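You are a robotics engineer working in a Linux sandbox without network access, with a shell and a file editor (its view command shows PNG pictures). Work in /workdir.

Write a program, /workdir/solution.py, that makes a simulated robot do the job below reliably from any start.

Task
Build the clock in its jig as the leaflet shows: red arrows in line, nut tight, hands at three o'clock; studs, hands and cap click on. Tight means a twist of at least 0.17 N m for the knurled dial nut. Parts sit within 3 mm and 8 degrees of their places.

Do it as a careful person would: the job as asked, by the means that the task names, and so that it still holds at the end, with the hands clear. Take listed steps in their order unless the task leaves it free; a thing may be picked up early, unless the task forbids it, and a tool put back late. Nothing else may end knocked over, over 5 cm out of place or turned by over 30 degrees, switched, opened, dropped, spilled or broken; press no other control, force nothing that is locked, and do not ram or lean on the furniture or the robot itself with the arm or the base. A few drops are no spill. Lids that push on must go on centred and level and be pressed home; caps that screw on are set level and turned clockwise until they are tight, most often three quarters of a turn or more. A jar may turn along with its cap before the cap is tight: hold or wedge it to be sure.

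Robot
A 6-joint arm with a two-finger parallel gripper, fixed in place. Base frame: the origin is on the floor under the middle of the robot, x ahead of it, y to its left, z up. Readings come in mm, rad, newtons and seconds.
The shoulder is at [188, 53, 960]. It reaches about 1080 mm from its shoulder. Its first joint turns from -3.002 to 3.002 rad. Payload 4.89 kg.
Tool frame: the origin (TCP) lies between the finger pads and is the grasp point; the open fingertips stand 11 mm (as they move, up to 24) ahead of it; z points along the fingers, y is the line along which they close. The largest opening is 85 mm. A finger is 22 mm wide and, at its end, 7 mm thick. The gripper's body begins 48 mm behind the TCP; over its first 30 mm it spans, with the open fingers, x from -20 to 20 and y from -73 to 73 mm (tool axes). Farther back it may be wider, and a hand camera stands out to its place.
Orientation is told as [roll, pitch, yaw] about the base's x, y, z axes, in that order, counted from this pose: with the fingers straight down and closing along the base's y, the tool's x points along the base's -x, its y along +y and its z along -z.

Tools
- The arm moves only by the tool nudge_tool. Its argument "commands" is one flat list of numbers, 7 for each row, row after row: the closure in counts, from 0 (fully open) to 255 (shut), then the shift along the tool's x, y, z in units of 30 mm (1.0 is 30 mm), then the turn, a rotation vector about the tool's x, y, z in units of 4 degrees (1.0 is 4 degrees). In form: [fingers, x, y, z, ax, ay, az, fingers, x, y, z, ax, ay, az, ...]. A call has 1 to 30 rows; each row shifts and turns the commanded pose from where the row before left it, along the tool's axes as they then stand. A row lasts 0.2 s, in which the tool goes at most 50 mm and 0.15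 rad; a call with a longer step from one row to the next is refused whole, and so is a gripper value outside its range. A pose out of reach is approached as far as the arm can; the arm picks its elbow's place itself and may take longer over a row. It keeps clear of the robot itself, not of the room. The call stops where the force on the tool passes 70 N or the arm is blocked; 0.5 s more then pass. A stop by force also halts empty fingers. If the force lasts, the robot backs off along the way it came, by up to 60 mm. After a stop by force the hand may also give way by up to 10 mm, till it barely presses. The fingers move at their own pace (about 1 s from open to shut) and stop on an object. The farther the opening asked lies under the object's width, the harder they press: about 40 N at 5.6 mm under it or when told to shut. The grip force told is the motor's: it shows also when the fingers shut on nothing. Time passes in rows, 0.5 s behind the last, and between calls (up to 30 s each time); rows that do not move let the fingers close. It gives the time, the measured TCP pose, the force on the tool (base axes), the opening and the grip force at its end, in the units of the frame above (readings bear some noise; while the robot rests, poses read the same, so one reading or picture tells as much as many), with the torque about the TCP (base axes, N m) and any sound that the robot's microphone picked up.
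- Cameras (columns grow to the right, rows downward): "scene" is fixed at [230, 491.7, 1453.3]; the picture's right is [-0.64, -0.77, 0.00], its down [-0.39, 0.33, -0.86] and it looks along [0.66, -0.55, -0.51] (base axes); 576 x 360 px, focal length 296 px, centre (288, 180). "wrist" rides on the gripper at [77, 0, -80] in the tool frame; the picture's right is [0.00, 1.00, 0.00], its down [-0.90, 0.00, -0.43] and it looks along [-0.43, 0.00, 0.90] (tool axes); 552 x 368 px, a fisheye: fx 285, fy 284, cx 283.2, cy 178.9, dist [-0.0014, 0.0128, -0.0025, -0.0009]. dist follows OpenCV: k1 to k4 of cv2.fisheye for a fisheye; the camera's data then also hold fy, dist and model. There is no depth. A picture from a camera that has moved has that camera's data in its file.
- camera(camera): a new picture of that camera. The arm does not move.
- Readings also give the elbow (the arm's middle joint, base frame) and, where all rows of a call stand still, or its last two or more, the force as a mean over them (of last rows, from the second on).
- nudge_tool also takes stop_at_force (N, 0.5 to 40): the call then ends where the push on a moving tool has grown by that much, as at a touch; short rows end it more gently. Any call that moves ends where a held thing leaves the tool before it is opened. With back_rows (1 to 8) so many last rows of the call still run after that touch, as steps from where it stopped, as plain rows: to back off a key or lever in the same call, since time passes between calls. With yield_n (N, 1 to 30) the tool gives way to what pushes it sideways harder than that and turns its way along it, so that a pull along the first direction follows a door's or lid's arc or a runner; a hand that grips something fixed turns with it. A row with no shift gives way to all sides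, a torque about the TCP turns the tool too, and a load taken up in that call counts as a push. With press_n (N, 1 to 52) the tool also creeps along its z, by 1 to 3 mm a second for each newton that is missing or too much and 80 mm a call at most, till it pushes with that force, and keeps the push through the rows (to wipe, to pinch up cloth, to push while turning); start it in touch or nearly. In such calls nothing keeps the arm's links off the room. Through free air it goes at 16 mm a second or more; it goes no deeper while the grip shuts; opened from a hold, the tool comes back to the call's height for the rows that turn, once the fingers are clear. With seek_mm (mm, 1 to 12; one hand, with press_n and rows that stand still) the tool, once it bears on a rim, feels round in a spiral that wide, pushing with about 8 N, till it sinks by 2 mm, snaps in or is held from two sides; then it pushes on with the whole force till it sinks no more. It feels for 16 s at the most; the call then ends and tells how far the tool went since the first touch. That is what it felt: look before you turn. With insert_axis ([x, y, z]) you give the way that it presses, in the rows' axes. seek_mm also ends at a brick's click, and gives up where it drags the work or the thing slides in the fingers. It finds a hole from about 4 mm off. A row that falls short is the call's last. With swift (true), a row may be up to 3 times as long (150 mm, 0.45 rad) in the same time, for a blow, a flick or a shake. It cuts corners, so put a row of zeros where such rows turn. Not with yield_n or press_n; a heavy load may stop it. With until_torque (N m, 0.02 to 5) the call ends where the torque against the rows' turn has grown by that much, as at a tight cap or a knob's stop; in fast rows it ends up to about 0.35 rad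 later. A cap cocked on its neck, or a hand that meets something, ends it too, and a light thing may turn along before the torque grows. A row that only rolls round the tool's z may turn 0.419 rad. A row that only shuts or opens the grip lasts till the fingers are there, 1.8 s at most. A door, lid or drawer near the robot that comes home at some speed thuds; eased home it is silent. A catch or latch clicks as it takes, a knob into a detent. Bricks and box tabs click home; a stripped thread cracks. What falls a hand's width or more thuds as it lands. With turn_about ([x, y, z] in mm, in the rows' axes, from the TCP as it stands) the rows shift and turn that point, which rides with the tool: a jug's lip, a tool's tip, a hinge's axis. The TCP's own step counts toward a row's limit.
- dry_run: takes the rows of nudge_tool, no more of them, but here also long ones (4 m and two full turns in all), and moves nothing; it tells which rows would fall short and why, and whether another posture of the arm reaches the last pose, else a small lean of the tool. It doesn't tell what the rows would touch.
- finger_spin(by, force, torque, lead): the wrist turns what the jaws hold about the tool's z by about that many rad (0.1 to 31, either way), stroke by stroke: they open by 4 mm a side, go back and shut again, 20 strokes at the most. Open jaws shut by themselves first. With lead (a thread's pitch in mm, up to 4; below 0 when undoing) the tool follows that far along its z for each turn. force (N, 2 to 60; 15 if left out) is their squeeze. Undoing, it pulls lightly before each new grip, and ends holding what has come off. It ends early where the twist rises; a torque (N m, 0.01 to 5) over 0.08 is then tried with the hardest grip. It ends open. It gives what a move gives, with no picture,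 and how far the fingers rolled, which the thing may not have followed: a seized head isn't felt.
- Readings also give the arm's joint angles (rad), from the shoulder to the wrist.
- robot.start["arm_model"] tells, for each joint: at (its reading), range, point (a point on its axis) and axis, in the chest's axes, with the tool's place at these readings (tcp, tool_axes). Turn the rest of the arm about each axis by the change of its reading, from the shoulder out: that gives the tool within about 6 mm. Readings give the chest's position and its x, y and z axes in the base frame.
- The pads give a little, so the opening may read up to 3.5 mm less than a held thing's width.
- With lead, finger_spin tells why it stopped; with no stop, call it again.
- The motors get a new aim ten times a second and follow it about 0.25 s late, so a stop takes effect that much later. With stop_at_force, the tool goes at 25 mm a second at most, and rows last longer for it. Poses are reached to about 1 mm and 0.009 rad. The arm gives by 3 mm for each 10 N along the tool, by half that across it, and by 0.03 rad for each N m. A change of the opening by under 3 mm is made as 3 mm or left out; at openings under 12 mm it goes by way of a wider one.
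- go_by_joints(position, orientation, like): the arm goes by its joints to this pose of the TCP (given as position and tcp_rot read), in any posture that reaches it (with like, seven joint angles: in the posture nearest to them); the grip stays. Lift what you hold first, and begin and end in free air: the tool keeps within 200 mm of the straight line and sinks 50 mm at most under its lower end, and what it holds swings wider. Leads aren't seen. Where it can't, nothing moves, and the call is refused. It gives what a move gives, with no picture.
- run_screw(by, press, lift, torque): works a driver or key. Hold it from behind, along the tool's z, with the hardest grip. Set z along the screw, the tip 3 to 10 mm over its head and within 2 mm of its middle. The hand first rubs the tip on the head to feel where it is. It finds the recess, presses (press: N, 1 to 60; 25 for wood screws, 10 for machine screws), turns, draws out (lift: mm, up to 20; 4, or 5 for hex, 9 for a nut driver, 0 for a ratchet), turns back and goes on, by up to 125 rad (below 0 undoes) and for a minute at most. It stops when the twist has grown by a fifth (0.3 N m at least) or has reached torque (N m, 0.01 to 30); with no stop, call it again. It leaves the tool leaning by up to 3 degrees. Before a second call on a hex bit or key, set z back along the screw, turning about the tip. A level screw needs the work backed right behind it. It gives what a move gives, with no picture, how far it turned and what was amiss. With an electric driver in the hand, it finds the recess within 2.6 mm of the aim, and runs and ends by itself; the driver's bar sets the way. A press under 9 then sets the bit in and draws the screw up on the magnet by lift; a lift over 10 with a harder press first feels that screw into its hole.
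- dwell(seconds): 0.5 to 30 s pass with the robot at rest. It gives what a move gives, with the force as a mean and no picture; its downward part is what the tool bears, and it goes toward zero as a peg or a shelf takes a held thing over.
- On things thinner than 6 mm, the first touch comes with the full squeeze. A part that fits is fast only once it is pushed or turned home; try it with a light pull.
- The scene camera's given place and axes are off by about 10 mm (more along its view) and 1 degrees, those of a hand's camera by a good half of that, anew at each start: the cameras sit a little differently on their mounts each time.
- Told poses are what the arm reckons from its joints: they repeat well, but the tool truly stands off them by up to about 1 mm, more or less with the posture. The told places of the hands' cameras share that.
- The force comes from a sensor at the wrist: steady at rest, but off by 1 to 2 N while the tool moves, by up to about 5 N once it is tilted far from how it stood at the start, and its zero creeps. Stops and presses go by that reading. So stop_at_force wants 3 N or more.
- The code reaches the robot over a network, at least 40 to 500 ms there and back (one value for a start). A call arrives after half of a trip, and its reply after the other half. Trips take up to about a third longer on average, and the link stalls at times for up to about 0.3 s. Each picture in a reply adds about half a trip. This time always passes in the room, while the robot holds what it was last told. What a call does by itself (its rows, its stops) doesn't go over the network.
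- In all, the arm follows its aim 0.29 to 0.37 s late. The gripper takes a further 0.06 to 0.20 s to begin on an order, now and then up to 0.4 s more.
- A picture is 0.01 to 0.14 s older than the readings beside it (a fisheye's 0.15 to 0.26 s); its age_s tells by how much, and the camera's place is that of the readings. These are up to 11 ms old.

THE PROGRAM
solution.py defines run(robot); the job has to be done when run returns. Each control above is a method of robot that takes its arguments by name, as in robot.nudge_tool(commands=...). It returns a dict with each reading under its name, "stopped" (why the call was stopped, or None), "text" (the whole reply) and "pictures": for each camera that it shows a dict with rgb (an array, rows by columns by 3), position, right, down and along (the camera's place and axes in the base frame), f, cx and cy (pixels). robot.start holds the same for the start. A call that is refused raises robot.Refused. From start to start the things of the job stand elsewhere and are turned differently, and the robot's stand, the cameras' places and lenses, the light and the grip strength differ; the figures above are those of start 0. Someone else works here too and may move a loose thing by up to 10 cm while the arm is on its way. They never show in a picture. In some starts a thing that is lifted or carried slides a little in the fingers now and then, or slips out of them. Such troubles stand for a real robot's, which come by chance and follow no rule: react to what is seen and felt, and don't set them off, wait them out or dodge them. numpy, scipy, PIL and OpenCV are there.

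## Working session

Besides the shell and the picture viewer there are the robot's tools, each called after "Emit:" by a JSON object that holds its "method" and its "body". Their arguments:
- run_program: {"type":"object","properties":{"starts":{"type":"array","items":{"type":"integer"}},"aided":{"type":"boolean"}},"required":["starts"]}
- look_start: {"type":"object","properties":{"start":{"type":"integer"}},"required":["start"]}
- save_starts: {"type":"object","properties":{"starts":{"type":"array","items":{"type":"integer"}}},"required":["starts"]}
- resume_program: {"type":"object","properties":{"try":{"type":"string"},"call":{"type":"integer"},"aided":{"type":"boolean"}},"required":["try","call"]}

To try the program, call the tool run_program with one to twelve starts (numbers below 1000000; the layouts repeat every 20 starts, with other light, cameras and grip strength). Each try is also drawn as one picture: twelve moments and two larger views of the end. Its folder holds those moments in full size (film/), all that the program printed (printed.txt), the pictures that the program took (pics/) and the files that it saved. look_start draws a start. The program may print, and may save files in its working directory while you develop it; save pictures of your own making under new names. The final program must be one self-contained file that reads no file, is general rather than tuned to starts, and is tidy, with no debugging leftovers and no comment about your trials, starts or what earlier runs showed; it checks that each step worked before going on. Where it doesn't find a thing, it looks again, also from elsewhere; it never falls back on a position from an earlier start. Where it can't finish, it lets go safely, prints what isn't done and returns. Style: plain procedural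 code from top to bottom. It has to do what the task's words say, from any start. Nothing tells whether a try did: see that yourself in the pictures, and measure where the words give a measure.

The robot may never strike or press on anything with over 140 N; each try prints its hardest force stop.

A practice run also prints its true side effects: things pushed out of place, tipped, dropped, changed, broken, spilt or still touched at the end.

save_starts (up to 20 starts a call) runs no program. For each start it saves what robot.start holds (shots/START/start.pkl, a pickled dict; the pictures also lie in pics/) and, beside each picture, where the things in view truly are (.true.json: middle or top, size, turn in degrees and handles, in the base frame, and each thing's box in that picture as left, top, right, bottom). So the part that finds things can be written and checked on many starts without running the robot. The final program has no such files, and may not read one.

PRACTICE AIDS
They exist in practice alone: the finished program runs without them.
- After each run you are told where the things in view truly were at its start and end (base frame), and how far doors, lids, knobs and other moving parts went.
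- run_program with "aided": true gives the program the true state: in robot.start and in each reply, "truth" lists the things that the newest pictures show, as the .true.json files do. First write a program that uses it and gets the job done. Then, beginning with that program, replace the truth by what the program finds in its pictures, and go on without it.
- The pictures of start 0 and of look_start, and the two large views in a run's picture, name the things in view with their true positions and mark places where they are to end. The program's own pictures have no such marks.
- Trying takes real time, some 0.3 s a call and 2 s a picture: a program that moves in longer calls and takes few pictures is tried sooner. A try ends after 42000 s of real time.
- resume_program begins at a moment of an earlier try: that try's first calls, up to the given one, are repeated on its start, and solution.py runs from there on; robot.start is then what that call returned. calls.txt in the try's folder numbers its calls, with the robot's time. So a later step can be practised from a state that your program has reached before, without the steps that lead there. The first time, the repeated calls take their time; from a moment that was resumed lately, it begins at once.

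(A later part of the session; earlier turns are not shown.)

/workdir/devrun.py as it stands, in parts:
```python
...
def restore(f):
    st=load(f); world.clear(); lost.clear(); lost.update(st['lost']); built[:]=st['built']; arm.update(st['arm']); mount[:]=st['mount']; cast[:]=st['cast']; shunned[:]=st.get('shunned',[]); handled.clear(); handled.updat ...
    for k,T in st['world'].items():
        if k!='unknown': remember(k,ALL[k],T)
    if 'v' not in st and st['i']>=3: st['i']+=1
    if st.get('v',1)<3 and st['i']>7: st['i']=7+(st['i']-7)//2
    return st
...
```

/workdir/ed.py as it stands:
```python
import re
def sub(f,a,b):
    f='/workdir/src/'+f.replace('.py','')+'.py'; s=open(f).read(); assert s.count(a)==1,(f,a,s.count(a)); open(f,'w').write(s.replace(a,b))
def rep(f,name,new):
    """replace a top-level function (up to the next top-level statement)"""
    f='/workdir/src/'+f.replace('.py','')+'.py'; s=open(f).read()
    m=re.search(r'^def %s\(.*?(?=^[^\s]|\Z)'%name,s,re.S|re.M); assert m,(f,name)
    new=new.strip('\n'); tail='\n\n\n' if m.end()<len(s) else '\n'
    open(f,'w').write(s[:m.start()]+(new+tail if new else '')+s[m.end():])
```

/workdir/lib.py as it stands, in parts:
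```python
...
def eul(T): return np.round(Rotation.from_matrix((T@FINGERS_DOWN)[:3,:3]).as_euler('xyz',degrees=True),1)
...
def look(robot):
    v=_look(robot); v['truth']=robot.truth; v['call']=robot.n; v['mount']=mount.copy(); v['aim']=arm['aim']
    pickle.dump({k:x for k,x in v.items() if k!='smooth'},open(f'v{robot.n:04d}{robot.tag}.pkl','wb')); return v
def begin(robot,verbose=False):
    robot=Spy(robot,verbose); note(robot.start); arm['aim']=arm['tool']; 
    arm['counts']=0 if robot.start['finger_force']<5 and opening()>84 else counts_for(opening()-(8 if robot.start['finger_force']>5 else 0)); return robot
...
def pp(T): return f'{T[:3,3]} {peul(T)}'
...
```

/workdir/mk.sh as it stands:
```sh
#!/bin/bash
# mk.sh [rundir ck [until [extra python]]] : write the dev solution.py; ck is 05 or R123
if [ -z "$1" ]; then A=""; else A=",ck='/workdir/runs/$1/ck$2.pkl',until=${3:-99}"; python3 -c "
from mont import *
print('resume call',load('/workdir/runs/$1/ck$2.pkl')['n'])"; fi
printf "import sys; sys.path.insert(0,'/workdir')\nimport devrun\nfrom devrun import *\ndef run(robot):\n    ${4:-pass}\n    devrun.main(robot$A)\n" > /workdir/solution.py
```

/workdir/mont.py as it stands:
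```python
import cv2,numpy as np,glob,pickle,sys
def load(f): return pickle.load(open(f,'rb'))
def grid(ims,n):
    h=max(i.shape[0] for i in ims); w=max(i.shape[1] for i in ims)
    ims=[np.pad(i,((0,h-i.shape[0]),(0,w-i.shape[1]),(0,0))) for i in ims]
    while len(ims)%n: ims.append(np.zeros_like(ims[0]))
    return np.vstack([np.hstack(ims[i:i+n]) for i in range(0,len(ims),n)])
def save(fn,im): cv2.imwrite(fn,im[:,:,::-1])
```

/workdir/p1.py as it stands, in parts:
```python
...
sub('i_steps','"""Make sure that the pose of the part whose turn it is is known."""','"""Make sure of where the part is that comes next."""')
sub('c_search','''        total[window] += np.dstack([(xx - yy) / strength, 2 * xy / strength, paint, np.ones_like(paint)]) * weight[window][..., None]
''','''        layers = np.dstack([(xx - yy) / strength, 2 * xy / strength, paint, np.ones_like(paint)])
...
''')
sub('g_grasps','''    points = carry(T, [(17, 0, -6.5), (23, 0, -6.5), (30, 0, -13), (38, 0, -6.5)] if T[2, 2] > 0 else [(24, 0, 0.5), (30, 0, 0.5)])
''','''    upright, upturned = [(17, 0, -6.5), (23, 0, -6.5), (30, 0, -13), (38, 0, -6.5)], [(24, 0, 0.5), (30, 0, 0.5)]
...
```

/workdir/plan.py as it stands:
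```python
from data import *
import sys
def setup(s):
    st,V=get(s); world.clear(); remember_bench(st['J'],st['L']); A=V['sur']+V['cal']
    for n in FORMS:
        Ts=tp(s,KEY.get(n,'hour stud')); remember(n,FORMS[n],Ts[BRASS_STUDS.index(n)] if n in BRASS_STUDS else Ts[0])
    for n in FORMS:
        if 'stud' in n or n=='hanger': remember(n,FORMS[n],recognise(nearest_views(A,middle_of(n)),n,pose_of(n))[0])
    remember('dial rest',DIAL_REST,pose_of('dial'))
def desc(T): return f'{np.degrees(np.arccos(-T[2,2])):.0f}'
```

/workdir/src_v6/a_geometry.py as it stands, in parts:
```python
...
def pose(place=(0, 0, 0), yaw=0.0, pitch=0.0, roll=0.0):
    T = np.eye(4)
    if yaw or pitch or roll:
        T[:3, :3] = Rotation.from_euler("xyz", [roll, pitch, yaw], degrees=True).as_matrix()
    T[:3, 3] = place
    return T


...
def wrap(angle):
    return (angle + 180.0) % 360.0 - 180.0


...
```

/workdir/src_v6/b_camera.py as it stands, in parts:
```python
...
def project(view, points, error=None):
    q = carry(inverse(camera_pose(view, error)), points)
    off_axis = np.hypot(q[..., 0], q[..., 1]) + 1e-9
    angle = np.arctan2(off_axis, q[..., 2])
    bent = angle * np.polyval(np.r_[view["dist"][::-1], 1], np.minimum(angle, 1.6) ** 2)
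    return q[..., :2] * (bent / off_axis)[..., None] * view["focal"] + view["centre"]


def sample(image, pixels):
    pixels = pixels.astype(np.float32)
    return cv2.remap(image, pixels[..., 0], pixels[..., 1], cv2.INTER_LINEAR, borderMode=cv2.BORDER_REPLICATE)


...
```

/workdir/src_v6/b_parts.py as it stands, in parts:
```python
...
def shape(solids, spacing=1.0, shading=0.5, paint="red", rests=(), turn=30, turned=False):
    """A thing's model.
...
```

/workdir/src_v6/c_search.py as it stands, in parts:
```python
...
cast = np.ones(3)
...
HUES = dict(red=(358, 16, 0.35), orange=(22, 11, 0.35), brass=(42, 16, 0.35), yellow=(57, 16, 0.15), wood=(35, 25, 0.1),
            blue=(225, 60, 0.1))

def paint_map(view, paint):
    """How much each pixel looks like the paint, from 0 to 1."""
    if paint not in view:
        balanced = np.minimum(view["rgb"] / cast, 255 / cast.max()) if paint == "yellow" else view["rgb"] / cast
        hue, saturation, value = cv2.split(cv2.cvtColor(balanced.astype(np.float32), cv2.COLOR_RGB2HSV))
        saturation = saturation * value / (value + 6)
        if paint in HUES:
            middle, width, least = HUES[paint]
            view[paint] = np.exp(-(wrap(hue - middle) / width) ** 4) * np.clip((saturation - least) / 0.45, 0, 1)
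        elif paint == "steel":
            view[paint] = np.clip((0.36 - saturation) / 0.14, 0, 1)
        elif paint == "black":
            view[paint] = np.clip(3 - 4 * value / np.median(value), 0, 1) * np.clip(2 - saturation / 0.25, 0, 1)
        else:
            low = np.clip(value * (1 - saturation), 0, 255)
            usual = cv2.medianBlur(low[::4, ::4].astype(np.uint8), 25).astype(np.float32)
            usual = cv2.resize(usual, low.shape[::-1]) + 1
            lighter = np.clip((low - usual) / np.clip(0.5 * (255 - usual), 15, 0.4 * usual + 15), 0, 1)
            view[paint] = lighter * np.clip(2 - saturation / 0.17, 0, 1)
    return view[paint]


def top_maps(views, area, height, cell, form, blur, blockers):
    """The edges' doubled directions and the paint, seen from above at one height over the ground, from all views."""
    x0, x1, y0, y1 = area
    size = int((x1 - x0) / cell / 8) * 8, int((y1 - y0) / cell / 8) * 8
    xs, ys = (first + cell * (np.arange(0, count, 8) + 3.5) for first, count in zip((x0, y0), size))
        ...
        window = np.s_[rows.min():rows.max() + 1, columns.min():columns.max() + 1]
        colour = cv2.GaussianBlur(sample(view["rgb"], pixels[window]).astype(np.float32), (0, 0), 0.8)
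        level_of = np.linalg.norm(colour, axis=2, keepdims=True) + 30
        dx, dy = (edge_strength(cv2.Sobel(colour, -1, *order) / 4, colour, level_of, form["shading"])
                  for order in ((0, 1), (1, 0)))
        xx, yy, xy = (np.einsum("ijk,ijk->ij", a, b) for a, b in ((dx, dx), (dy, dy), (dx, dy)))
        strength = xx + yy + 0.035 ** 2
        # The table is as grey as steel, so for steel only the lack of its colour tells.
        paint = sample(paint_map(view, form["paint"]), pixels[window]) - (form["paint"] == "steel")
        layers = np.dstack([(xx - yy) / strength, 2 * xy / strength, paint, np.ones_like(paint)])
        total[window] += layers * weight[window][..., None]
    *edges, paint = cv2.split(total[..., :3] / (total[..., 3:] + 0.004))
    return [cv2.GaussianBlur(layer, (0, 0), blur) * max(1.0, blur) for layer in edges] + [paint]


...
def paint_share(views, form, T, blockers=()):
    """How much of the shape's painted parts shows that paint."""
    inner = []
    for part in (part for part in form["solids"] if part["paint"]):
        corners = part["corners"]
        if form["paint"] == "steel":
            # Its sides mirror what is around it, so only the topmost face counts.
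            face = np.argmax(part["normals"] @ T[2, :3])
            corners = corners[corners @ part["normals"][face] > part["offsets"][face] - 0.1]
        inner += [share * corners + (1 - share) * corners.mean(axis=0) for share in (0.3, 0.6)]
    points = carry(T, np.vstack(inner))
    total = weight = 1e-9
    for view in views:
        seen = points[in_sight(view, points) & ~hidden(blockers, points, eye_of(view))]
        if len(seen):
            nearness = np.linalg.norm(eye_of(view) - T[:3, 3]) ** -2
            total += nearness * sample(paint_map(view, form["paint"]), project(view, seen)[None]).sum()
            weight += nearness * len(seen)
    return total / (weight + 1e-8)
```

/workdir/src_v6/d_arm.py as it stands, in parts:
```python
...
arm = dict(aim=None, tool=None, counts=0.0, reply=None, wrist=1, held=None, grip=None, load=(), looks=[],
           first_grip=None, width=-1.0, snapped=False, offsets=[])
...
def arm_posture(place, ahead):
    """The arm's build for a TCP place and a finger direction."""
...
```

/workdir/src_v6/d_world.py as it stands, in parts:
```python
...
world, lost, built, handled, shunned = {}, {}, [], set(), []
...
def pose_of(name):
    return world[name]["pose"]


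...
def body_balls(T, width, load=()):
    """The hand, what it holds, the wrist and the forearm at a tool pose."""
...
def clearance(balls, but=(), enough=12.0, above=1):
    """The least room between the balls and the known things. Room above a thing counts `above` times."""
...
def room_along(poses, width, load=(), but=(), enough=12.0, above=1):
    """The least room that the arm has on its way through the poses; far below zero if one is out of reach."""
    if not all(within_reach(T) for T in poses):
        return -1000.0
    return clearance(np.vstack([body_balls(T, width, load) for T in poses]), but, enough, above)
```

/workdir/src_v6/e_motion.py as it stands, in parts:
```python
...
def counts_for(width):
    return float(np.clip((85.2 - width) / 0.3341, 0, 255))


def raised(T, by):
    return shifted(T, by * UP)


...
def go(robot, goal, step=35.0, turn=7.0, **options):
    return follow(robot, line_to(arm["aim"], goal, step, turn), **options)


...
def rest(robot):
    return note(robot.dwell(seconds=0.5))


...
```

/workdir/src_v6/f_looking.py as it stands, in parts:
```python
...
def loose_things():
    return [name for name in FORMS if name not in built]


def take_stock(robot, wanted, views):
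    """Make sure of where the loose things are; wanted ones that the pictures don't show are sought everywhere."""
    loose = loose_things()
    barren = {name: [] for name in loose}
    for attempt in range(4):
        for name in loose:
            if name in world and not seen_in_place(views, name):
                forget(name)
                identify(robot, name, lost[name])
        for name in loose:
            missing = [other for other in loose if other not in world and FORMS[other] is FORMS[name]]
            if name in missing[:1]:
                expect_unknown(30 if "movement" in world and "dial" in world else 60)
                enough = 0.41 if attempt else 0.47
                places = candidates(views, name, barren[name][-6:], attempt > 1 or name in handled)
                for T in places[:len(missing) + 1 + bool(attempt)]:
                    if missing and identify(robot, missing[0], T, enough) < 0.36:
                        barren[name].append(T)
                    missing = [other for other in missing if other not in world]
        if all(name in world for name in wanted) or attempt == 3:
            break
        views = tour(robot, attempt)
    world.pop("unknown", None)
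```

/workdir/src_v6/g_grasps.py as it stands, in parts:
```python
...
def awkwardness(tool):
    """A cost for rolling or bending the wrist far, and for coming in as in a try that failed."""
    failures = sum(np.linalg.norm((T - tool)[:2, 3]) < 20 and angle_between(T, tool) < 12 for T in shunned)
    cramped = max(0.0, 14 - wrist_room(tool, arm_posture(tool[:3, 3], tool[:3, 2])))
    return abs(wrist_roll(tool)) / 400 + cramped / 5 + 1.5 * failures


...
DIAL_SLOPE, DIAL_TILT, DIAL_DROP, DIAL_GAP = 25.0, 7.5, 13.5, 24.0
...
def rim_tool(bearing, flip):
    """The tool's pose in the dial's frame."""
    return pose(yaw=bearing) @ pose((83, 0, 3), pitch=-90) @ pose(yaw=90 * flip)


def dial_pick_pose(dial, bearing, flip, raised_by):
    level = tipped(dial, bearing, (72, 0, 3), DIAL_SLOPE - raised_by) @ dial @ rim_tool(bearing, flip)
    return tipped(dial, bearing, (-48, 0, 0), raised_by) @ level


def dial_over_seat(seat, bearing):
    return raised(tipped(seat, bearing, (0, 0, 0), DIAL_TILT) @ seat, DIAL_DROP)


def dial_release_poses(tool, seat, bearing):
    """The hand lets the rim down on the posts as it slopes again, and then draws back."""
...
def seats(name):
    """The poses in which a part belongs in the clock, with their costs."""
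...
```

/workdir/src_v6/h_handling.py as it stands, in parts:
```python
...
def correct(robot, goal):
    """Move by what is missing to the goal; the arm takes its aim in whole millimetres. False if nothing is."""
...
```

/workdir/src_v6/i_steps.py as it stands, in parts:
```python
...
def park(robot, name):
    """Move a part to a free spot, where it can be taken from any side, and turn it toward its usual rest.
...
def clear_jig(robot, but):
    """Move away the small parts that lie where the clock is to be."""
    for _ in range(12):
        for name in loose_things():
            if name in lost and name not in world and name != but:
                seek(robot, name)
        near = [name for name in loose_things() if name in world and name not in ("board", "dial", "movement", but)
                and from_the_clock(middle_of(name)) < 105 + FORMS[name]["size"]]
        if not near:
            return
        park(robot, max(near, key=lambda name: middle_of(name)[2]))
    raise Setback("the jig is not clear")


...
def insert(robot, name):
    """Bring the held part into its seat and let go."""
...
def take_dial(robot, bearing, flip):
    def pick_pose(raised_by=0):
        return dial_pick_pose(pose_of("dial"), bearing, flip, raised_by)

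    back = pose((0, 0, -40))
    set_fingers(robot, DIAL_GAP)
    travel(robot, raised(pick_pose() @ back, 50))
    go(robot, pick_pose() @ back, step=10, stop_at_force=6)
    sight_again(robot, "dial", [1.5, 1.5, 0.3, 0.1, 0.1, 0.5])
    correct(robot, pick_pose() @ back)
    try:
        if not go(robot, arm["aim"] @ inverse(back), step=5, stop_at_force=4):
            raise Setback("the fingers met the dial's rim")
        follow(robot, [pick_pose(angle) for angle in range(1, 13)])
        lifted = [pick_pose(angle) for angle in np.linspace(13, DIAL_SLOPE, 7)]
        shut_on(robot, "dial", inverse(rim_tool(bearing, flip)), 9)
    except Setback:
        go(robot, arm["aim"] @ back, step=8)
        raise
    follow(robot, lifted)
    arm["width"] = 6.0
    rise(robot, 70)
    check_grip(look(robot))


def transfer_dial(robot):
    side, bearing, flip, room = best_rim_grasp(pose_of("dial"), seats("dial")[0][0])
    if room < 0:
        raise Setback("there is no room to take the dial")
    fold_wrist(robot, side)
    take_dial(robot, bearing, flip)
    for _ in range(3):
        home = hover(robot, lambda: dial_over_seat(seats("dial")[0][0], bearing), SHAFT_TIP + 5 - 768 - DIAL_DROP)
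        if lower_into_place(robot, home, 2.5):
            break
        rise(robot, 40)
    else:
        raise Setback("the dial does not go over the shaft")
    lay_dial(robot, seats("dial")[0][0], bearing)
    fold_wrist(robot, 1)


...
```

```bash
cd /workdir && python3 - <<'EOF'
import glob,json,os
fs=sorted(glob.glob('runs/038_start265/pics/*_wrist.json'))
for f in fs[-16:]:
    j=json.load(open(f)); print(os.path.basename(f), {k:v for k,v in j.items() if k in('position','along','right')})
EOF
sed -n '276,300p' runs/038_start265/calls.txt | tr '\n' ';'
cat > solution.py <<'EOF'
import sys; sys.path.insert(0,'/workdir')
from lib import *
def run(robot):
    robot=begin(robot,2); arm['counts']=counts_for(24)
    print(pp(arm['tool']),eul(arm['tool']),robot.start['joint angles'])
    rest(robot); v=look(robot)
    print([ (t['name'],t['centre']) for t in robot.truth])
    go(robot, arm['aim']@pose((0,0,40)), step=5, stop_at_force=4)
    rest(robot); print(pp(arm['tool'])); v=look(robot)
    print([ (t['name'],t['centre']) for t in robot.truth])
    robot.camera(camera='scene')
EOF
```

```text
356_wrist.json {'position': [631.1, 12.8, 827.0], 'right': [-0.3851, 0.1581, 0.9093], 'along': [-0.6071, 0.6987, -0.3786]}
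364_wrist.json {'position': [573.7, -102.0, 911.6], 'right': [-0.8173, 0.5763, -0.0005], 'along': [0.2832, 0.4008, -0.8713]}
367_wrist.json {'position': [584.2, 6.6, 910.8], 'right': [0.9076, 0.4199, -0.0002], 'along': [0.2061, -0.4459, -0.8711]}
373_wrist.json {'position': [630.5, 12.3, 827.9], 'right': [-0.3925, 0.152, 0.9071], 'along': [-0.6041, 0.7011, -0.3789]}
382_wrist.json {'position': [574.4, -102.3, 910.3], 'right': [-0.8195, 0.5729, 0.0056], 'along': [0.2754, 0.4026, -0.873]}
385_wrist.json {'position': [584.0, 6.4, 910.9], 'right': [0.9064, 0.4224, -0.0056], 'along': [0.2005, -0.4418, -0.8744]}
391_wrist.json {'position': [631.5, 13.0, 825.9], 'right': [-0.3862, 0.1498, 0.9102], 'along': [-0.6107, 0.698, -0.374]}
399_wrist.json {'position': [573.2, -102.6, 911.4], 'right': [-0.8157, 0.5785, 0.001], 'along': [0.2845, 0.4026, -0.87]}
402_wrist.json {'position': [582.9, 6.0, 911.0], 'right': [0.9082, 0.4185, 0.0035], 'along': [0.208, -0.4443, -0.8714]}
408_wrist.json {'position': [630.9, 12.0, 827.2], 'right': [-0.3915, 0.1545, 0.9071], 'along': [-0.6047, 0.6998, -0.3802]}
416_wrist.json {'position': [573.2, -102.6, 911.8], 'right': [-0.8165, 0.5773, 0.0046], 'along': [0.2786, 0.4011, -0.8727]}
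419_wrist.json {'position': [583.4, 6.8, 911.5], 'right': [0.9078, 0.4195, -0.0043], 'along': [0.2013, -0.4445, -0.8728]}
424_wrist.json {'position': [630.4, 12.4, 827.5], 'right': [-0.3889, 0.1548, 0.9083], 'along': [-0.6054, 0.7002, -0.3784]}
434_wrist.json {'position': [574.0, -101.7, 911.0], 'right': [-0.817, 0.5766, 0.0028], 'along': [0.2808, 0.402, -0.8715]}
437_wrist.json {'position': [583.8, 6.9, 911.3], 'right': [0.9064, 0.4225, -0.0007], 'along': [0.2069, -0.4454, -0.8711]}
442_wrist.json {'position': [630.6, 13.1, 826.7], 'right': [-0.3896, 0.1507, 0.9085], 'along': [-0.6077, 0.6991, -0.3766]}
276 556.3 s camera;277 557.7 s nudge_tool;278 559.6 s nudge_tool;279 561.7 s nudge_tool;280 563.0 s dwell;281 565.9 s nudge_tool;282 568.0 s nudge_tool;283 571.3 s nudge_tool;284 572.6 s dwell;285 572.8 s camera;286 577.9 s nudge_tool;287 579.1 s dwell;288 579.4 s camera;289 582.4 s nudge_tool;290 588.6 s nudge_tool;291 591.4 s nudge_tool;292 592.7 s dwell;293 592.9 s camera;294 594.2 s nudge_tool;295 596.3 s nudge_tool;296 598.2 s nudge_tool;297 599.5 s dwell;298 602.4 s nudge_tool;299 604.5 s nudge_tool;300 607.8 s nudge_tool;
```

Emit:
{"method": "resume_program", "body": {"try": "runs/038_start265", "call": 294, "aided": true}}

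```text
start 265: the program ran to its end; ended at 603 s after 8 calls; force stops 0; side effects: clock stud1 is still touched; picture: runs/039_start265/film.png
truly, at the start (base frame, mm): clock movement middle [767.0, -68.0, 768.0], turned 96.0 degrees; clock hanger middle [467.0, -304.0, 749.0], turned -166.0 degrees; poured dial middle [483.0, 153.0, 771.0], turned -52.0 degrees; knurled dial nut middle [447.0, -321.0, 744.0], turned 38.0 degrees; twelve stud middle [620.0, -492.0, 747.0], turned 85.0 degrees; hour stud middle [649.0, 73.0, 747.0], turned 43.0 degrees; hour stud middle [726.0, -468.0, 747.0], turned -159.0 degrees; hour stud middle [471.0, -411.0, 747.0], turned -159.0 degrees; short hour hand middle [626.0, -315.0, 759.0], turned -119.0 degrees; long minute hand middle [596.0, -386.0, 759.0], turned -119.0 degrees; centre cap middle [418.0, -70.0, 745.0], turned -95.0 degrees; clock leaflet middle [912.0, -40.0, 873.0], turned -91.0 degrees
truly, at the end (base frame, mm): clock movement middle [610.0, -50.0, 776.0], turned -90.0 degrees; clock hanger middle [630.0, -50.0, 759.0], turned -90.0 degrees; poured dial middle [483.0, 153.0, 771.0], turned -52.0 degrees; hour stud middle [648.0, 74.0, 747.0], turned 133.0 degrees; centre cap middle [418.0, -70.0, 745.0], turned -95.0 degrees; dial rest middle [483.0, 153.0, 754.0], turned -77.0 degrees; clock leaflet middle [912.0, -40.0, 873.0], turned -91.0 degrees; clock parts board middle [614.0, -315.0, 753.0], turned -119.0 degrees
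[591.3 110.4 792.7] [ 114.8    0.  -111.3] [65.2 -0.  68.7] [-0.141, 0.977, 0.0, 1.168, 1.018, 1.361, -1.473]
#1 595.4 dwell  p=[591.3, 110.5, 792.6] F=[-1.11, 0.77, 6.04] M=[-0.23, -0.75, 0.06] w=24.3/0.1 
#2 596.7 dwell  p=[591.3, 110.5, 792.6] F=[-1.09, 0.74, 6.07] M=[-0.24, -0.75, 0.08] w=24.3/0.0 
[('clock movement', [610.0, -50.0, 776.0]), ('clock hanger', [630.0, -50.0, 759.0]), ('poured dial', [483.0, 153.0, 771.0]), ('hour stud', [648.0, 75.0, 747.0]), ('centre cap', [418.0, -70.0, 745.0]), ('dial rest', [483.0, 153.0, 754.0]), ('clock leaflet', [912.0, -40.0, 873.0]), ('clock parts board', [614.0, -315.0, 753.0])]
#4 599.1 nudge {'stop_at_force': 4, 'rows': 8} p=[573.4, 117.7, 784.0] F=[-1.3, 1.1, 6.8] M=[-0.27, -0.82, 0.09] w=24.3/0.6 ["stopped in row 6: FORCE; the commanded pose now lies on the row's line, as far along as the tool got"]
#5 600.4 dwell  p=[573.6, 117.5, 784.1] F=[-1.31, 1.08, 6.78] M=[-0.28, -0.81, 0.09] w=24.3/0.1 
[573.6 117.5 784.1] [ 114.9    0.  -111.3]
#6 601.6 dwell  p=[573.6, 117.5, 784.1] F=[-1.33, 1.04, 6.78] M=[-0.29, -0.83, 0.09] w=24.3/0.0 
[('clock movement', [610.0, -50.0, 776.0]), ('clock hanger', [630.0, -50.0, 759.0]), ('poured dial', [483.0, 153.0, 771.0]), ('hour stud', [648.0, 74.0, 747.0]), ('centre cap', [418.0, -70.0, 745.0]), ('dial rest', [483.0, 153.0, 754.0]), ('clock leaflet', [912.0, -40.0, 873.0]), ('clock parts board', [614.0, -315.0, 753.0])]
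```

```bash
cd /workdir && cat tplan2.py | head -40; ls -d runs/03[0-5]_start*/ck04.pkl | tr '\n' ' '
```

```text
from plan import *
import lib
new=lib.within_reach
def old(T):
    posture = arm_posture(T[:3, 3], T[:3, 2])
    return (230 < posture["stretch"] < UPPER_ARM + FOREARM - 12 and posture["span"] > 230 and -175 < posture["fold"] < 148
            and abs(wrist_roll(T)) < 169 and abs(T[:3, 2] @ posture["left"]) < 0.96)
for s in range(int(sys.argv[1]),80,2):
  res=[]
  for f in (new,):
    lib.within_reach=f
    setup(s); built.clear(); out=''
    for n in ['movement','hanger','dial','nut','white stud']+BRASS_STUDS+['hour hand','minute hand','cap']:
        if n=='dial':
            for k in list(world):
                if k in FORMS and k not in built+['board','dial'] and from_the_clock(middle_of(k))<105+FORMS[k]['size']:
                    remember(k,FORMS[k],pose(free_spots(k,middle_of(k))[0][1],30)@FORMS[k]['rests'][0])
            r=best_rim_grasp(pose_of('dial'),seats('dial')[0][0]); out+=f' dial{r[0]:+d}/{r[1]}/{r[3]:.1f}'
        else:
            goals=releases(n); g,room=best_grasp(n,exact_grasps(n),lambda g:goals); out+=f' {max(room,-9):.1f}'
        remember(n,FORMS[n],seats(n)[0][0]); built.append(n)
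    res.append(out)
  print(s,res[0],flush=True)
runs/031_start200/ck04.pkl runs/031_start201/ck04.pkl runs/031_start202/ck04.pkl runs/031_start204/ck04.pkl runs/031_start205/ck04.pkl runs/031_start208/ck04.pkl runs/032_start209/ck04.pkl runs/032_start210/ck04.pkl runs/032_start211/ck04.pkl runs/032_start212/ck04.pkl runs/032_start214/ck04.pkl runs/032_start216/ck04.pkl runs/034_start230/ck04.pkl runs/034_start234/ck04.pkl runs/034_start235/ck04.pkl runs/034_start237/ck04.pkl runs/034_start238/ck04.pkl runs/034_start239/ck04.pkl runs/035_start250/ck04.pkl runs/035_start251/ck04.pkl runs/035_start253/ck04.pkl runs/035_start254/ck04.pkl runs/035_start257/ck04.pkl runs/035_start259/ck04.pkl 
```

```bash
cd /workdir && cat > /tmp/e1.py <<'EOF'
import sys; sys.path.insert(0,'/workdir')
from ed import *
rep('g_grasps','best_rim_grasp','''
def rim_poses(bearing, flip):
    """The poses that the open hand passes as it comes to the dial, raises it, and leaves it on the jig."""
    seat = seats("dial")[0][0]
    picking = [dial_pick_pose(pose_of("dial"), bearing, flip, angle) for angle in (0, 4, 8, 12, DIAL_SLOPE)]
    coming = [picking[0] @ pose((0, 0, -back)) for back in (40, 32, 24, 16, 8)]
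    leaving = dial_release_poses(dial_over_seat(seat, bearing) @ rim_tool(bearing, flip), seat, bearing)
    return [*coming, raised(coming[0], 50), *leaving[2:9:3], *leaving[9:], raised(leaving[-1], 60),
            *picking, raised(picking[-1], 60)]


def best_rim_grasp(but=()):
    """The wrist's side, the bearing and the camera's side that leave most room on rest and jig, and that room."""
    options, now = [], arm["wrist"]
    for arm["wrist"], bearing, flip in product((1, -1), range(0, 360, 5), (1, -1)):
        holding = dial_over_seat(seats("dial")[0][0], bearing) @ rim_tool(bearing, flip)
        room = room_along([holding, raised(holding, 30), raised(holding, 70)], 8, but=["dial", *but], above=3)
        if room > -5:
            poses = rim_poses(bearing, flip)
            wide = room_along(poses, DIAL_GAP, but=["dial", *but], above=3)
            cost = max(awkwardness(T) + 2 * (T[:3, 2] @ arm_posture(T[:3, 3], T[:3, 2])["left"]) ** 4
                       for T in (holding, poses[0], poses[-2]))
            merit = min(room, wide) + wide / 10 - cost + 0.3 * arm["wrist"]
            options.append((merit, arm["wrist"], bearing, flip, min(room, wide)))
    arm["wrist"] = now
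    return max(options, default=(0, 1, 0, 1, -1000.0))[1:]


def in_the_way_to_dial(room):
    """The small part without which the dial could be taken with clearly more than this room, or None."""
    small = [name for name in small_parts() if name in world]
    _, bearing, flip, more_room = best_rim_grasp(small)
    if more_room < max(room, 0) + 1.5:
        return None
    balls = np.vstack([body_balls(T, DIAL_GAP) for T in rim_poses(bearing, flip)])
    return min(small, key=lambda name: clearance(balls, set(world) - {name}, above=3))
''')
sub('f_looking','''def take_stock(''','''def small_parts():
    return [name for name in loose_things() if name not in ("board", "dial", "movement")]


def take_stock(''')
sub('i_steps','''        near = [name for name in loose_things() if name in world and name not in ("board", "dial", "movement", but)
                and from_the_clock''','''        near = [name for name in small_parts() if name in world and name != but
                and from_the_clock''')
sub('i_steps','''    side, bearing, flip, room = best_rim_grasp(pose_of("dial"), seats("dial")[0][0])
    if room < 0:
''','''    side, bearing, flip, room = best_rim_grasp()
    if room < 1.5 and (part := in_the_way_to_dial(room)):
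        return park(robot, part)
    if room < 0:
''')
sub('i_steps','''    except Setback:
        go(robot, arm["aim"] @ back, step=8)
''','''    except Setback:
        go(robot, arm["aim"] @ back, step=8)
        shunned.append(start)
''')
sub('i_steps','''    correct(robot, pick_pose() @ back)
    try:''','''    start = pick_pose() @ back
    correct(robot, start)
    try:''')
sub('i_steps','''"the fingers met the dial's rim"''','''"the hand met something on its way to the dial's rim"''')
EOF
python3 /tmp/e1.py && cat > tdial.py <<'EOF'
import os; os.environ['OMP_NUM_THREADS']=os.environ['OPENBLAS_NUM_THREADS']='1'
from devrun import *
import multiprocessing as mp
def one(f):
    restore(f); t=time.time(); r=best_rim_grasp(); t=time.time()-t
    r2=best_rim_grasp(small_parts())
    return f"{f[5:17]} {r[0]:+d}/{r[1]}/{r[2]:+d} room {r[3]:.1f} | without small {r2[0]:+d}/{r2[1]}/{r2[2]:+d} {r2[3]:.1f} {in_the_way_to_dial(r[3]) if r[3]<1.5 else ''} {t:.0f}s"
if __name__=='__main__':
    with mp.Pool(2) as p: print('\n'.join(p.map(one,sorted(glob.glob('runs/03[1-5]_start*/ck04.pkl')),1)))
EOF
timeout 570 python3 tdial.py
```

```text
031_start200 -1/155/+1 room 5.4 | without small -1/155/+1 5.4  1s
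031_start201 -1/155/+1 room 5.3 | without small -1/155/+1 5.3  1s
031_start202 +1/245/-1 room 5.8 | without small +1/245/-1 5.8  0s
031_start204 -1/155/-1 room 4.6 | without small -1/155/-1 4.6  1s
031_start205 +1/55/+1 room 3.2 | without small +1/300/-1 3.5  1s
031_start208 -1/155/+1 room 5.1 | without small -1/155/+1 5.1  1s
032_start209 -1/155/+1 room 5.1 | without small -1/155/+1 5.1  1s
032_start210 +1/55/+1 room 3.4 | without small +1/55/+1 3.4  1s
032_start211 -1/155/-1 room 4.2 | without small -1/155/-1 4.2  0s
032_start212 -1/155/+1 room 4.9 | without small -1/155/+1 4.9  1s
032_start214 +1/45/+1 room 3.1 | without small +1/45/+1 3.1  0s
032_start216 -1/155/+1 room 3.9 | without small -1/155/+1 3.9  1s
034_start230 +1/55/+1 room 3.3 | without small +1/55/+1 3.3  1s
034_start234 +1/50/+1 room 3.4 | without small +1/50/+1 3.4  1s
034_start235 -1/155/+1 room 4.5 | without small -1/155/+1 4.5  1s
034_start237 -1/155/+1 room 4.0 | without small -1/155/+1 4.0  1s
034_start238 -1/155/+1 room 4.0 | without small +1/245/-1 4.3  1s
034_start239 -1/155/+1 room 4.2 | without small -1/155/+1 4.2  1s
035_start250 +1/55/+1 room 3.0 | without small +1/55/+1 3.0  0s
035_start251 +1/240/-1 room 3.5 | without small +1/240/-1 3.5  1s
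035_start253 -1/155/-1 room 4.4 | without small -1/155/-1 4.4  1s
035_start254 +1/45/+1 room 3.2 | without small +1/45/+1 3.2  1s
035_start257 -1/155/+1 room 3.8 | without small -1/155/+1 3.8  1s
035_start259 -1/155/+1 room 4.1 | without small -1/155/+1 4.1  1s
```

```bash
cd /workdir && ./mk.sh && cat solution.py && df -h /workdir | tail -1 && du -sh runs
```

```text
import sys; sys.path.insert(0,'/workdir')
import devrun
from devrun import *
def run(robot):
    pass
    devrun.main(robot)
/dev/vda        252G   18G   64G  23% /
17G	runs
```

Emit:
{"method": "run_program", "body": {"starts": [265,285,286,280,281,282,283,284,287,288,289,290], "aided": true}}

```text
start 265: the program ran to its end; ended at 1535 s after 652 calls; force stops 0; side effects: none; picture: runs/040_start265/film.png
truly, at the start (base frame, mm): clock movement middle [767.0, -68.0, 768.0], turned 96.0 degrees; clock hanger middle [467.0, -304.0, 749.0], turned -166.0 degrees; poured dial middle [483.0, 153.0, 771.0], turned -52.0 degrees; knurled dial nut middle [447.0, -321.0, 744.0], turned 38.0 degrees; twelve stud middle [620.0, -492.0, 747.0], turned 85.0 degrees; hour stud middle [649.0, 73.0, 747.0], turned 43.0 degrees; hour stud middle [726.0, -468.0, 747.0], turned -159.0 degrees; hour stud middle [471.0, -411.0, 747.0], turned -159.0 degrees; short hour hand middle [626.0, -315.0, 759.0], turned -119.0 degrees; long minute hand middle [596.0, -386.0, 759.0], turned -119.0 degrees; centre cap middle [418.0, -70.0, 745.0], turned -95.0 degrees; clock leaflet middle [912.0, -40.0, 873.0], turned -91.0 degrees
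truly, at the end (base frame, mm): poured dial middle [610.0, -50.0, 771.0], turned -91.0 degrees; knurled dial nut middle [610.0, -50.0, 778.0], turned 67.0 degrees; twelve stud middle [680.0, -51.0, 777.0], turned -70.0 degrees; hour stud middle [611.0, 20.0, 777.0], turned 50.0 degrees; hour stud middle [540.0, -49.0, 777.0], turned -90.0 degrees; hour stud middle [609.0, -120.0, 777.0], turned -121.0 degrees; short hour hand middle [610.0, -69.0, 789.0], turned -91.0 degrees; long minute hand middle [637.0, -50.0, 796.0], turned -91.0 degrees; centre cap middle [610.0, -50.0, 805.0], turned -75.0 degrees; dial rest middle [483.0, 153.0, 754.0], turned -77.0 degrees; clock leaflet middle [912.0, -40.0, 873.0], turned -91.0 degrees; clock parts board middle [614.0, -316.0, 753.0], turned -119.0 degrees
calls 652 wall 2037

start 285: the simulator could not run this start; take another

start 286: the simulator could not run this start; take another

start 280: the simulator could not run this start; take another

start 281: the program ran to its end; ended at 2019 s after 778 calls; force stops 0; side effects: none; picture: runs/040_start281/film.png
truly, at the start (base frame, mm): clock movement middle [760.0, -594.0, 768.0], turned -70.0 degrees; clock hanger middle [541.0, -78.0, 745.0], turned -89.0 degrees; poured dial middle [607.0, 122.0, 771.0], turned -35.0 degrees; knurled dial nut middle [485.0, -372.0, 744.0], turned -44.0 degrees; twelve stud middle [596.0, -408.0, 747.0], turned -139.0 degrees; hour stud middle [705.0, -100.0, 755.0], turned -102.0 degrees; hour stud middle [575.0, -354.0, 747.0], turned 137.0 degrees; short hour hand middle [711.0, -385.0, 759.0], turned -89.0 degrees; long minute hand middle [721.0, -461.0, 759.0], turned -89.0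 degrees; centre cap middle [795.0, -331.0, 745.0], turned -49.0 degrees; clock parts board middle [701.0, -392.0, 753.0], turned -89.0 degrees
truly, at the end (base frame, mm): poured dial middle [660.0, -100.0, 771.0], turned -89.0 degrees; knurled dial nut middle [660.0, -100.0, 778.0], turned -7.0 degrees; twelve stud middle [730.0, -99.0, 777.0], turned -70.0 degrees; hour stud middle [661.0, -170.0, 777.0], turned -45.0 degrees; hour stud middle [590.0, -101.0, 777.0], turned -81.0 degrees; hour stud middle [659.0, -30.0, 777.0], turned 49.0 degrees; short hour hand middle [660.0, -119.0, 789.0], turned -90.0 degrees; long minute hand middle [687.0, -100.0, 796.0], turned -90.0 degrees; centre cap middle [660.0, -100.0, 805.0], turned -31.0 degrees; dial rest middle [607.0, 122.0, 754.0], turned -60.0 degrees; clock leaflet middle [976.0, -102.0, 873.0], turned -86.0 degrees; clock parts board middle [701.0, -392.0, 753.0], turned -89.0 degrees
movement: the arm was stopped (stopped in row 17: the held thing left the tool; the commanded pose is now the measured one)
hanger: the arm was stopped (stopped in row 5: the held thing left the tool; the commanded pose is now the measured one)
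calls 778 wall 2344

start 282: the simulator could not run this start; take another

start 283: the simulator could not run this start; take another

start 284: the simulator could not run this start; take another

start 287: the program ran to its end; ended at 1669 s after 780 calls; force stops 0; side effects: none; picture: runs/040_start287/film.png
truly, at the start (base frame, mm): clock movement middle [654.0, -523.0, 768.0], turned 28.0 degrees; clock hanger middle [699.0, -126.0, 760.0], turned 7.0 degrees; poured dial middle [716.0, 87.0, 771.0], turned -84.0 degrees; knurled dial nut middle [653.0, -328.0, 744.0], turned -168.0 degrees; twelve stud middle [721.0, -355.0, 747.0], turned 148.0 degrees; hour stud middle [793.0, -216.0, 755.0], turned -122.0 degrees; hour stud middle [658.0, -212.0, 755.0], turned 123.0 degrees; hour stud middle [676.0, -319.0, 747.0], turned 127.0 degrees; short hour hand middle [803.0, -506.0, 759.0], turned -74.0 degrees; centre cap middle [516.0, -531.0, 745.0], turned 12.0 degrees
truly, at the end (base frame, mm): poured dial middle [711.0, -200.0, 771.0], turned -91.0 degrees; knurled dial nut middle [710.0, -200.0, 778.0], turned 145.0 degrees; twelve stud middle [781.0, -202.0, 777.0], turned 154.0 degrees; hour stud middle [641.0, -199.0, 777.0], turned -120.0 degrees; hour stud middle [713.0, -130.0, 777.0], turned 65.0 degrees; hour stud middle [709.0, -270.0, 777.0], turned -59.0 degrees; short hour hand middle [710.0, -219.0, 789.0], turned -92.0 degrees; long minute hand middle [737.0, -201.0, 796.0], turned -91.0 degrees; centre cap middle [710.0, -200.0, 805.0], turned 53.0 degrees; clock leaflet middle [1014.0, -323.0, 873.0], turned -84.0 degrees; dial rest middle [716.0, 87.0, 754.0], turned -109.0 degrees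; clock parts board middle [795.0, -514.0, 753.0], turned -74.0 degrees
calls 780 wall 2141

start 288: the program ran to its end; ended at 1709 s after 748 calls; force stops 0; side effects: none; picture: runs/040_start288/film.png
truly, at the start (base frame, mm): clock movement middle [557.0, -130.0, 768.0], turned 140.0 degrees; clock hanger middle [619.0, -400.0, 745.0], turned -24.0 degrees; poured dial middle [704.0, 254.0, 771.0], turned -40.0 degrees; knurled dial nut middle [576.0, -291.0, 744.0], turned 99.0 degrees; twelve stud middle [673.0, -316.0, 747.0], turned -133.0 degrees; hour stud middle [516.0, -242.0, 747.0], turned -174.0 degrees; hour stud middle [659.0, -88.0, 755.0], turned 157.0 degrees; hour stud middle [594.0, -310.0, 747.0], turned -42.0 degrees; short hour hand middle [820.0, -364.0, 759.0], turned -106.0 degrees; long minute hand middle [808.0, -439.0, 759.0], turned -106.0 degrees; centre cap middle [748.0, -188.0, 746.0], turned -178.0 degrees
truly, at the end (base frame, mm): poured dial middle [709.0, -50.0, 771.0], turned -93.0 degrees; knurled dial nut middle [710.0, -49.0, 778.0], turned 121.0 degrees; twelve stud middle [779.0, -53.0, 777.0], turned -45.0 degrees; hour stud middle [712.0, 20.0, 777.0], turned 60.0 degrees; hour stud middle [706.0, -120.0, 777.0], turned 143.0 degrees; hour stud middle [639.0, -46.0, 777.0], turned -73.0 degrees; short hour hand middle [709.0, -68.0, 789.0], turned -92.0 degrees; long minute hand middle [736.0, -51.0, 796.0], turned -93.0 degrees; centre cap middle [710.0, -50.0, 805.0], turned 177.0 degrees; clock leaflet middle [996.0, -9.0, 873.0], turned -89.0 degrees; dial rest middle [704.0, 254.0, 754.0], turned -65.0 degrees; clock parts board middle [809.0, -366.0, 753.0], turned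 -106.0 degrees
movement: the arm was stopped as it rose (stopped in row 5: the held thing left the tool; the commanded pose is now the measured one)
movement: the arm was stopped (stopped in row 11: the held thing left the tool; the commanded pose is now the measured one)
white stud: the arm was stopped (stopped in row 14: the held thing left the tool; the commanded pose is now the measured one)
calls 748 wall 2133

start 289: the program ran to its end; ended at 1500 s after 669 calls; force stops 0; side effects: none; picture: runs/040_start289/film.png
truly, at the start (base frame, mm): clock movement middle [604.0, -450.0, 768.0], turned 92.0 degrees; clock hanger middle [601.0, -220.0, 745.0], turned -131.0 degrees; poured dial middle [650.0, 39.0, 771.0], turned -55.0 degrees; knurled dial nut middle [692.0, -331.0, 744.0], turned 173.0 degrees; twelve stud middle [636.0, -528.0, 747.0], turned 68.0 degrees; hour stud middle [867.0, -157.0, 755.0], turned 96.0 degrees; hour stud middle [642.0, -367.0, 747.0], turned 38.0 degrees; hour stud middle [584.0, -318.0, 747.0], turned -42.0 degrees; short hour hand middle [816.0, -425.0, 759.0], turned -82.0 degrees; long minute hand middle [836.0, -499.0, 759.0], turned -82.0 degrees
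truly, at the end (base frame, mm): poured dial middle [761.0, -200.0, 771.0], turned -90.0 degrees; knurled dial nut middle [760.0, -200.0, 778.0], turned -179.0 degrees; twelve stud middle [831.0, -200.0, 777.0], turned 70.0 degrees; hour stud middle [761.0, -130.0, 777.0], turned 63.0 degrees; hour stud middle [691.0, -200.0, 777.0], turned -161.0 degrees; hour stud middle [761.0, -270.0, 777.0], turned -143.0 degrees; short hour hand middle [761.0, -219.0, 789.0], turned -89.0 degrees; long minute hand middle [787.0, -200.0, 796.0], turned -90.0 degrees; centre cap middle [761.0, -200.0, 805.0], turned -170.0 degrees; clock leaflet middle [1051.0, -153.0, 873.0], turned -93.0 degrees; clock parts board middle [807.0, -433.0, 753.0], turned -82.0 degrees; dial rest middle [650.0, 39.0, 754.0], turned -80.0 degrees
calls 669 wall 2017

start 290: the program ran to its end; ended at 1500 s after 693 calls; force stops 0; side effects: none; picture: runs/040_start290/film.png
truly, at the start (base frame, mm): clock movement middle [474.0, -530.0, 768.0], turned -70.0 degrees; clock hanger middle [639.0, -280.0, 745.0], turned -37.0 degrees; poured dial middle [481.0, 37.0, 771.0], turned -34.0 degrees; knurled dial nut middle [429.0, -182.0, 744.0], turned 78.0 degrees; twelve stud middle [424.0, -325.0, 747.0], turned -114.0 degrees; hour stud middle [648.0, -558.0, 747.0], turned 123.0 degrees; hour stud middle [709.0, -396.0, 747.0], turned -50.0 degrees; hour stud middle [414.0, -379.0, 747.0], turned 147.0 degrees; short hour hand middle [610.0, -418.0, 759.0], turned -87.0 degrees; long minute hand middle [622.0, -494.0, 759.0], turned -87.0 degrees; centre cap middle [506.0, -356.0, 745.0], turned -109.0 degrees; dial rest middle [481.0, 37.0, 754.0], turned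 -59.0 degrees; clock leaflet middle [848.0, -54.0, 873.0], turned -100.0 degrees
truly, at the end (base frame, mm): poured dial middle [559.0, -151.0, 771.0], turned -92.0 degrees; knurled dial nut middle [560.0, -150.0, 778.0], turned 70.0 degrees; twelve stud middle [629.0, -153.0, 777.0], turned -72.0 degrees; hour stud middle [557.0, -221.0, 777.0], turned 129.0 degrees; hour stud middle [562.0, -81.0, 777.0], turned 45.0 degrees; hour stud middle [490.0, -148.0, 777.0], turned -141.0 degrees; short hour hand middle [559.0, -169.0, 789.0], turned -92.0 degrees; long minute hand middle [586.0, -152.0, 796.0], turned -92.0 degrees; centre cap middle [560.0, -150.0, 805.0], turned -89.0 degrees; dial rest middle [480.0, 38.0, 754.0], turned -59.0 degrees; clock leaflet middle [848.0, -54.0, 873.0], turned -100.0 degrees; clock parts board middle [600.0, -426.0, 753.0], turned -87.0 degrees
calls 693 wall 2029
```

```bash
cd /workdir && cat > /tmp/e2.py <<'EOF'
import sys; sys.path.insert(0,'/workdir')
from ed import *
rep('c_search','paint_map','''
def paint_map(view, paint):
    """How much each pixel looks like the paint, from 0 to 1."""
    balanced = np.minimum(view["rgb"] / cast, 255 / cast.max()) if paint == "yellow" else view["rgb"] / cast
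    hue, saturation, value = cv2.split(cv2.cvtColor(balanced.astype(np.float32), cv2.COLOR_RGB2HSV))
    saturation = saturation * value / (value + 6)
    if paint in HUES:
        middle, width, least = HUES[paint]
        return np.exp(-(wrap(hue - middle) / width) ** 4) * np.clip((saturation - least) / 0.45, 0, 1)
    if paint == "steel":
        return np.clip((0.36 - saturation) / 0.14, 0, 1)
    if paint == "black":
        return np.clip(3 - 4 * value / np.median(value), 0, 1) * np.clip(2 - saturation / 0.25, 0, 1)
    low = np.clip(value * (1 - saturation), 0, 255)
    usual = cv2.medianBlur(low[::4, ::4].astype(np.uint8), 25).astype(np.float32)
    usual = cv2.resize(usual, low.shape[::-1]) + 1
    lighter = np.clip((low - usual) / np.clip(0.5 * (255 - usual), 15, 0.4 * usual + 15), 0, 1)
    return lighter * np.clip(2 - saturation / 0.17, 0, 1)


def paint_at(view, paint, pixels):
    """The paint's map at these pixels. It is kept with the picture, in bytes."""
    if paint not in view:
        view[paint] = np.round(255 * paint_map(view, paint)).astype(np.uint8)
    return sample(view[paint], pixels).astype(np.float32) / 255
''')
sub('c_search','sample(paint_map(view, form["paint"]), pixels[window])','paint_at(view, form["paint"], pixels[window])')
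sub('c_search','sample(paint_map(view, form["paint"]), project(view, seen)[None])','paint_at(view, form["paint"], project(view, seen)[None])')
EOF
python3 /tmp/e2.py; python3 tmem.py; rm -rf runs/040_start28[023456]
```

```text
import (80, 80)
views (168, 168)
board [1, 248] (198, 209) 3.7
dial [3, 74] (206, 226) 1.2
movement [2, 23, 18] (235, 291) 3.6
hour hand [10, 37, 17] (255, 314) 4.8
minute hand [10, 21, 18] (245, 314) 4.6
nut [1, 653, 435] (246, 332) 2.5
cap [1, 429, 431] (277, 332) 2.5
brass stud A [72, 410, 408] (278, 332) 2.2
brass stud B [294, 0, 85] (278, 332) 2.4
brass stud C [174, 2, 302] (278, 332) 2.2
white stud [1, 534, 497] (311, 332) 2.5
hanger [1, 315, 286] (311, 342) 3.4
```

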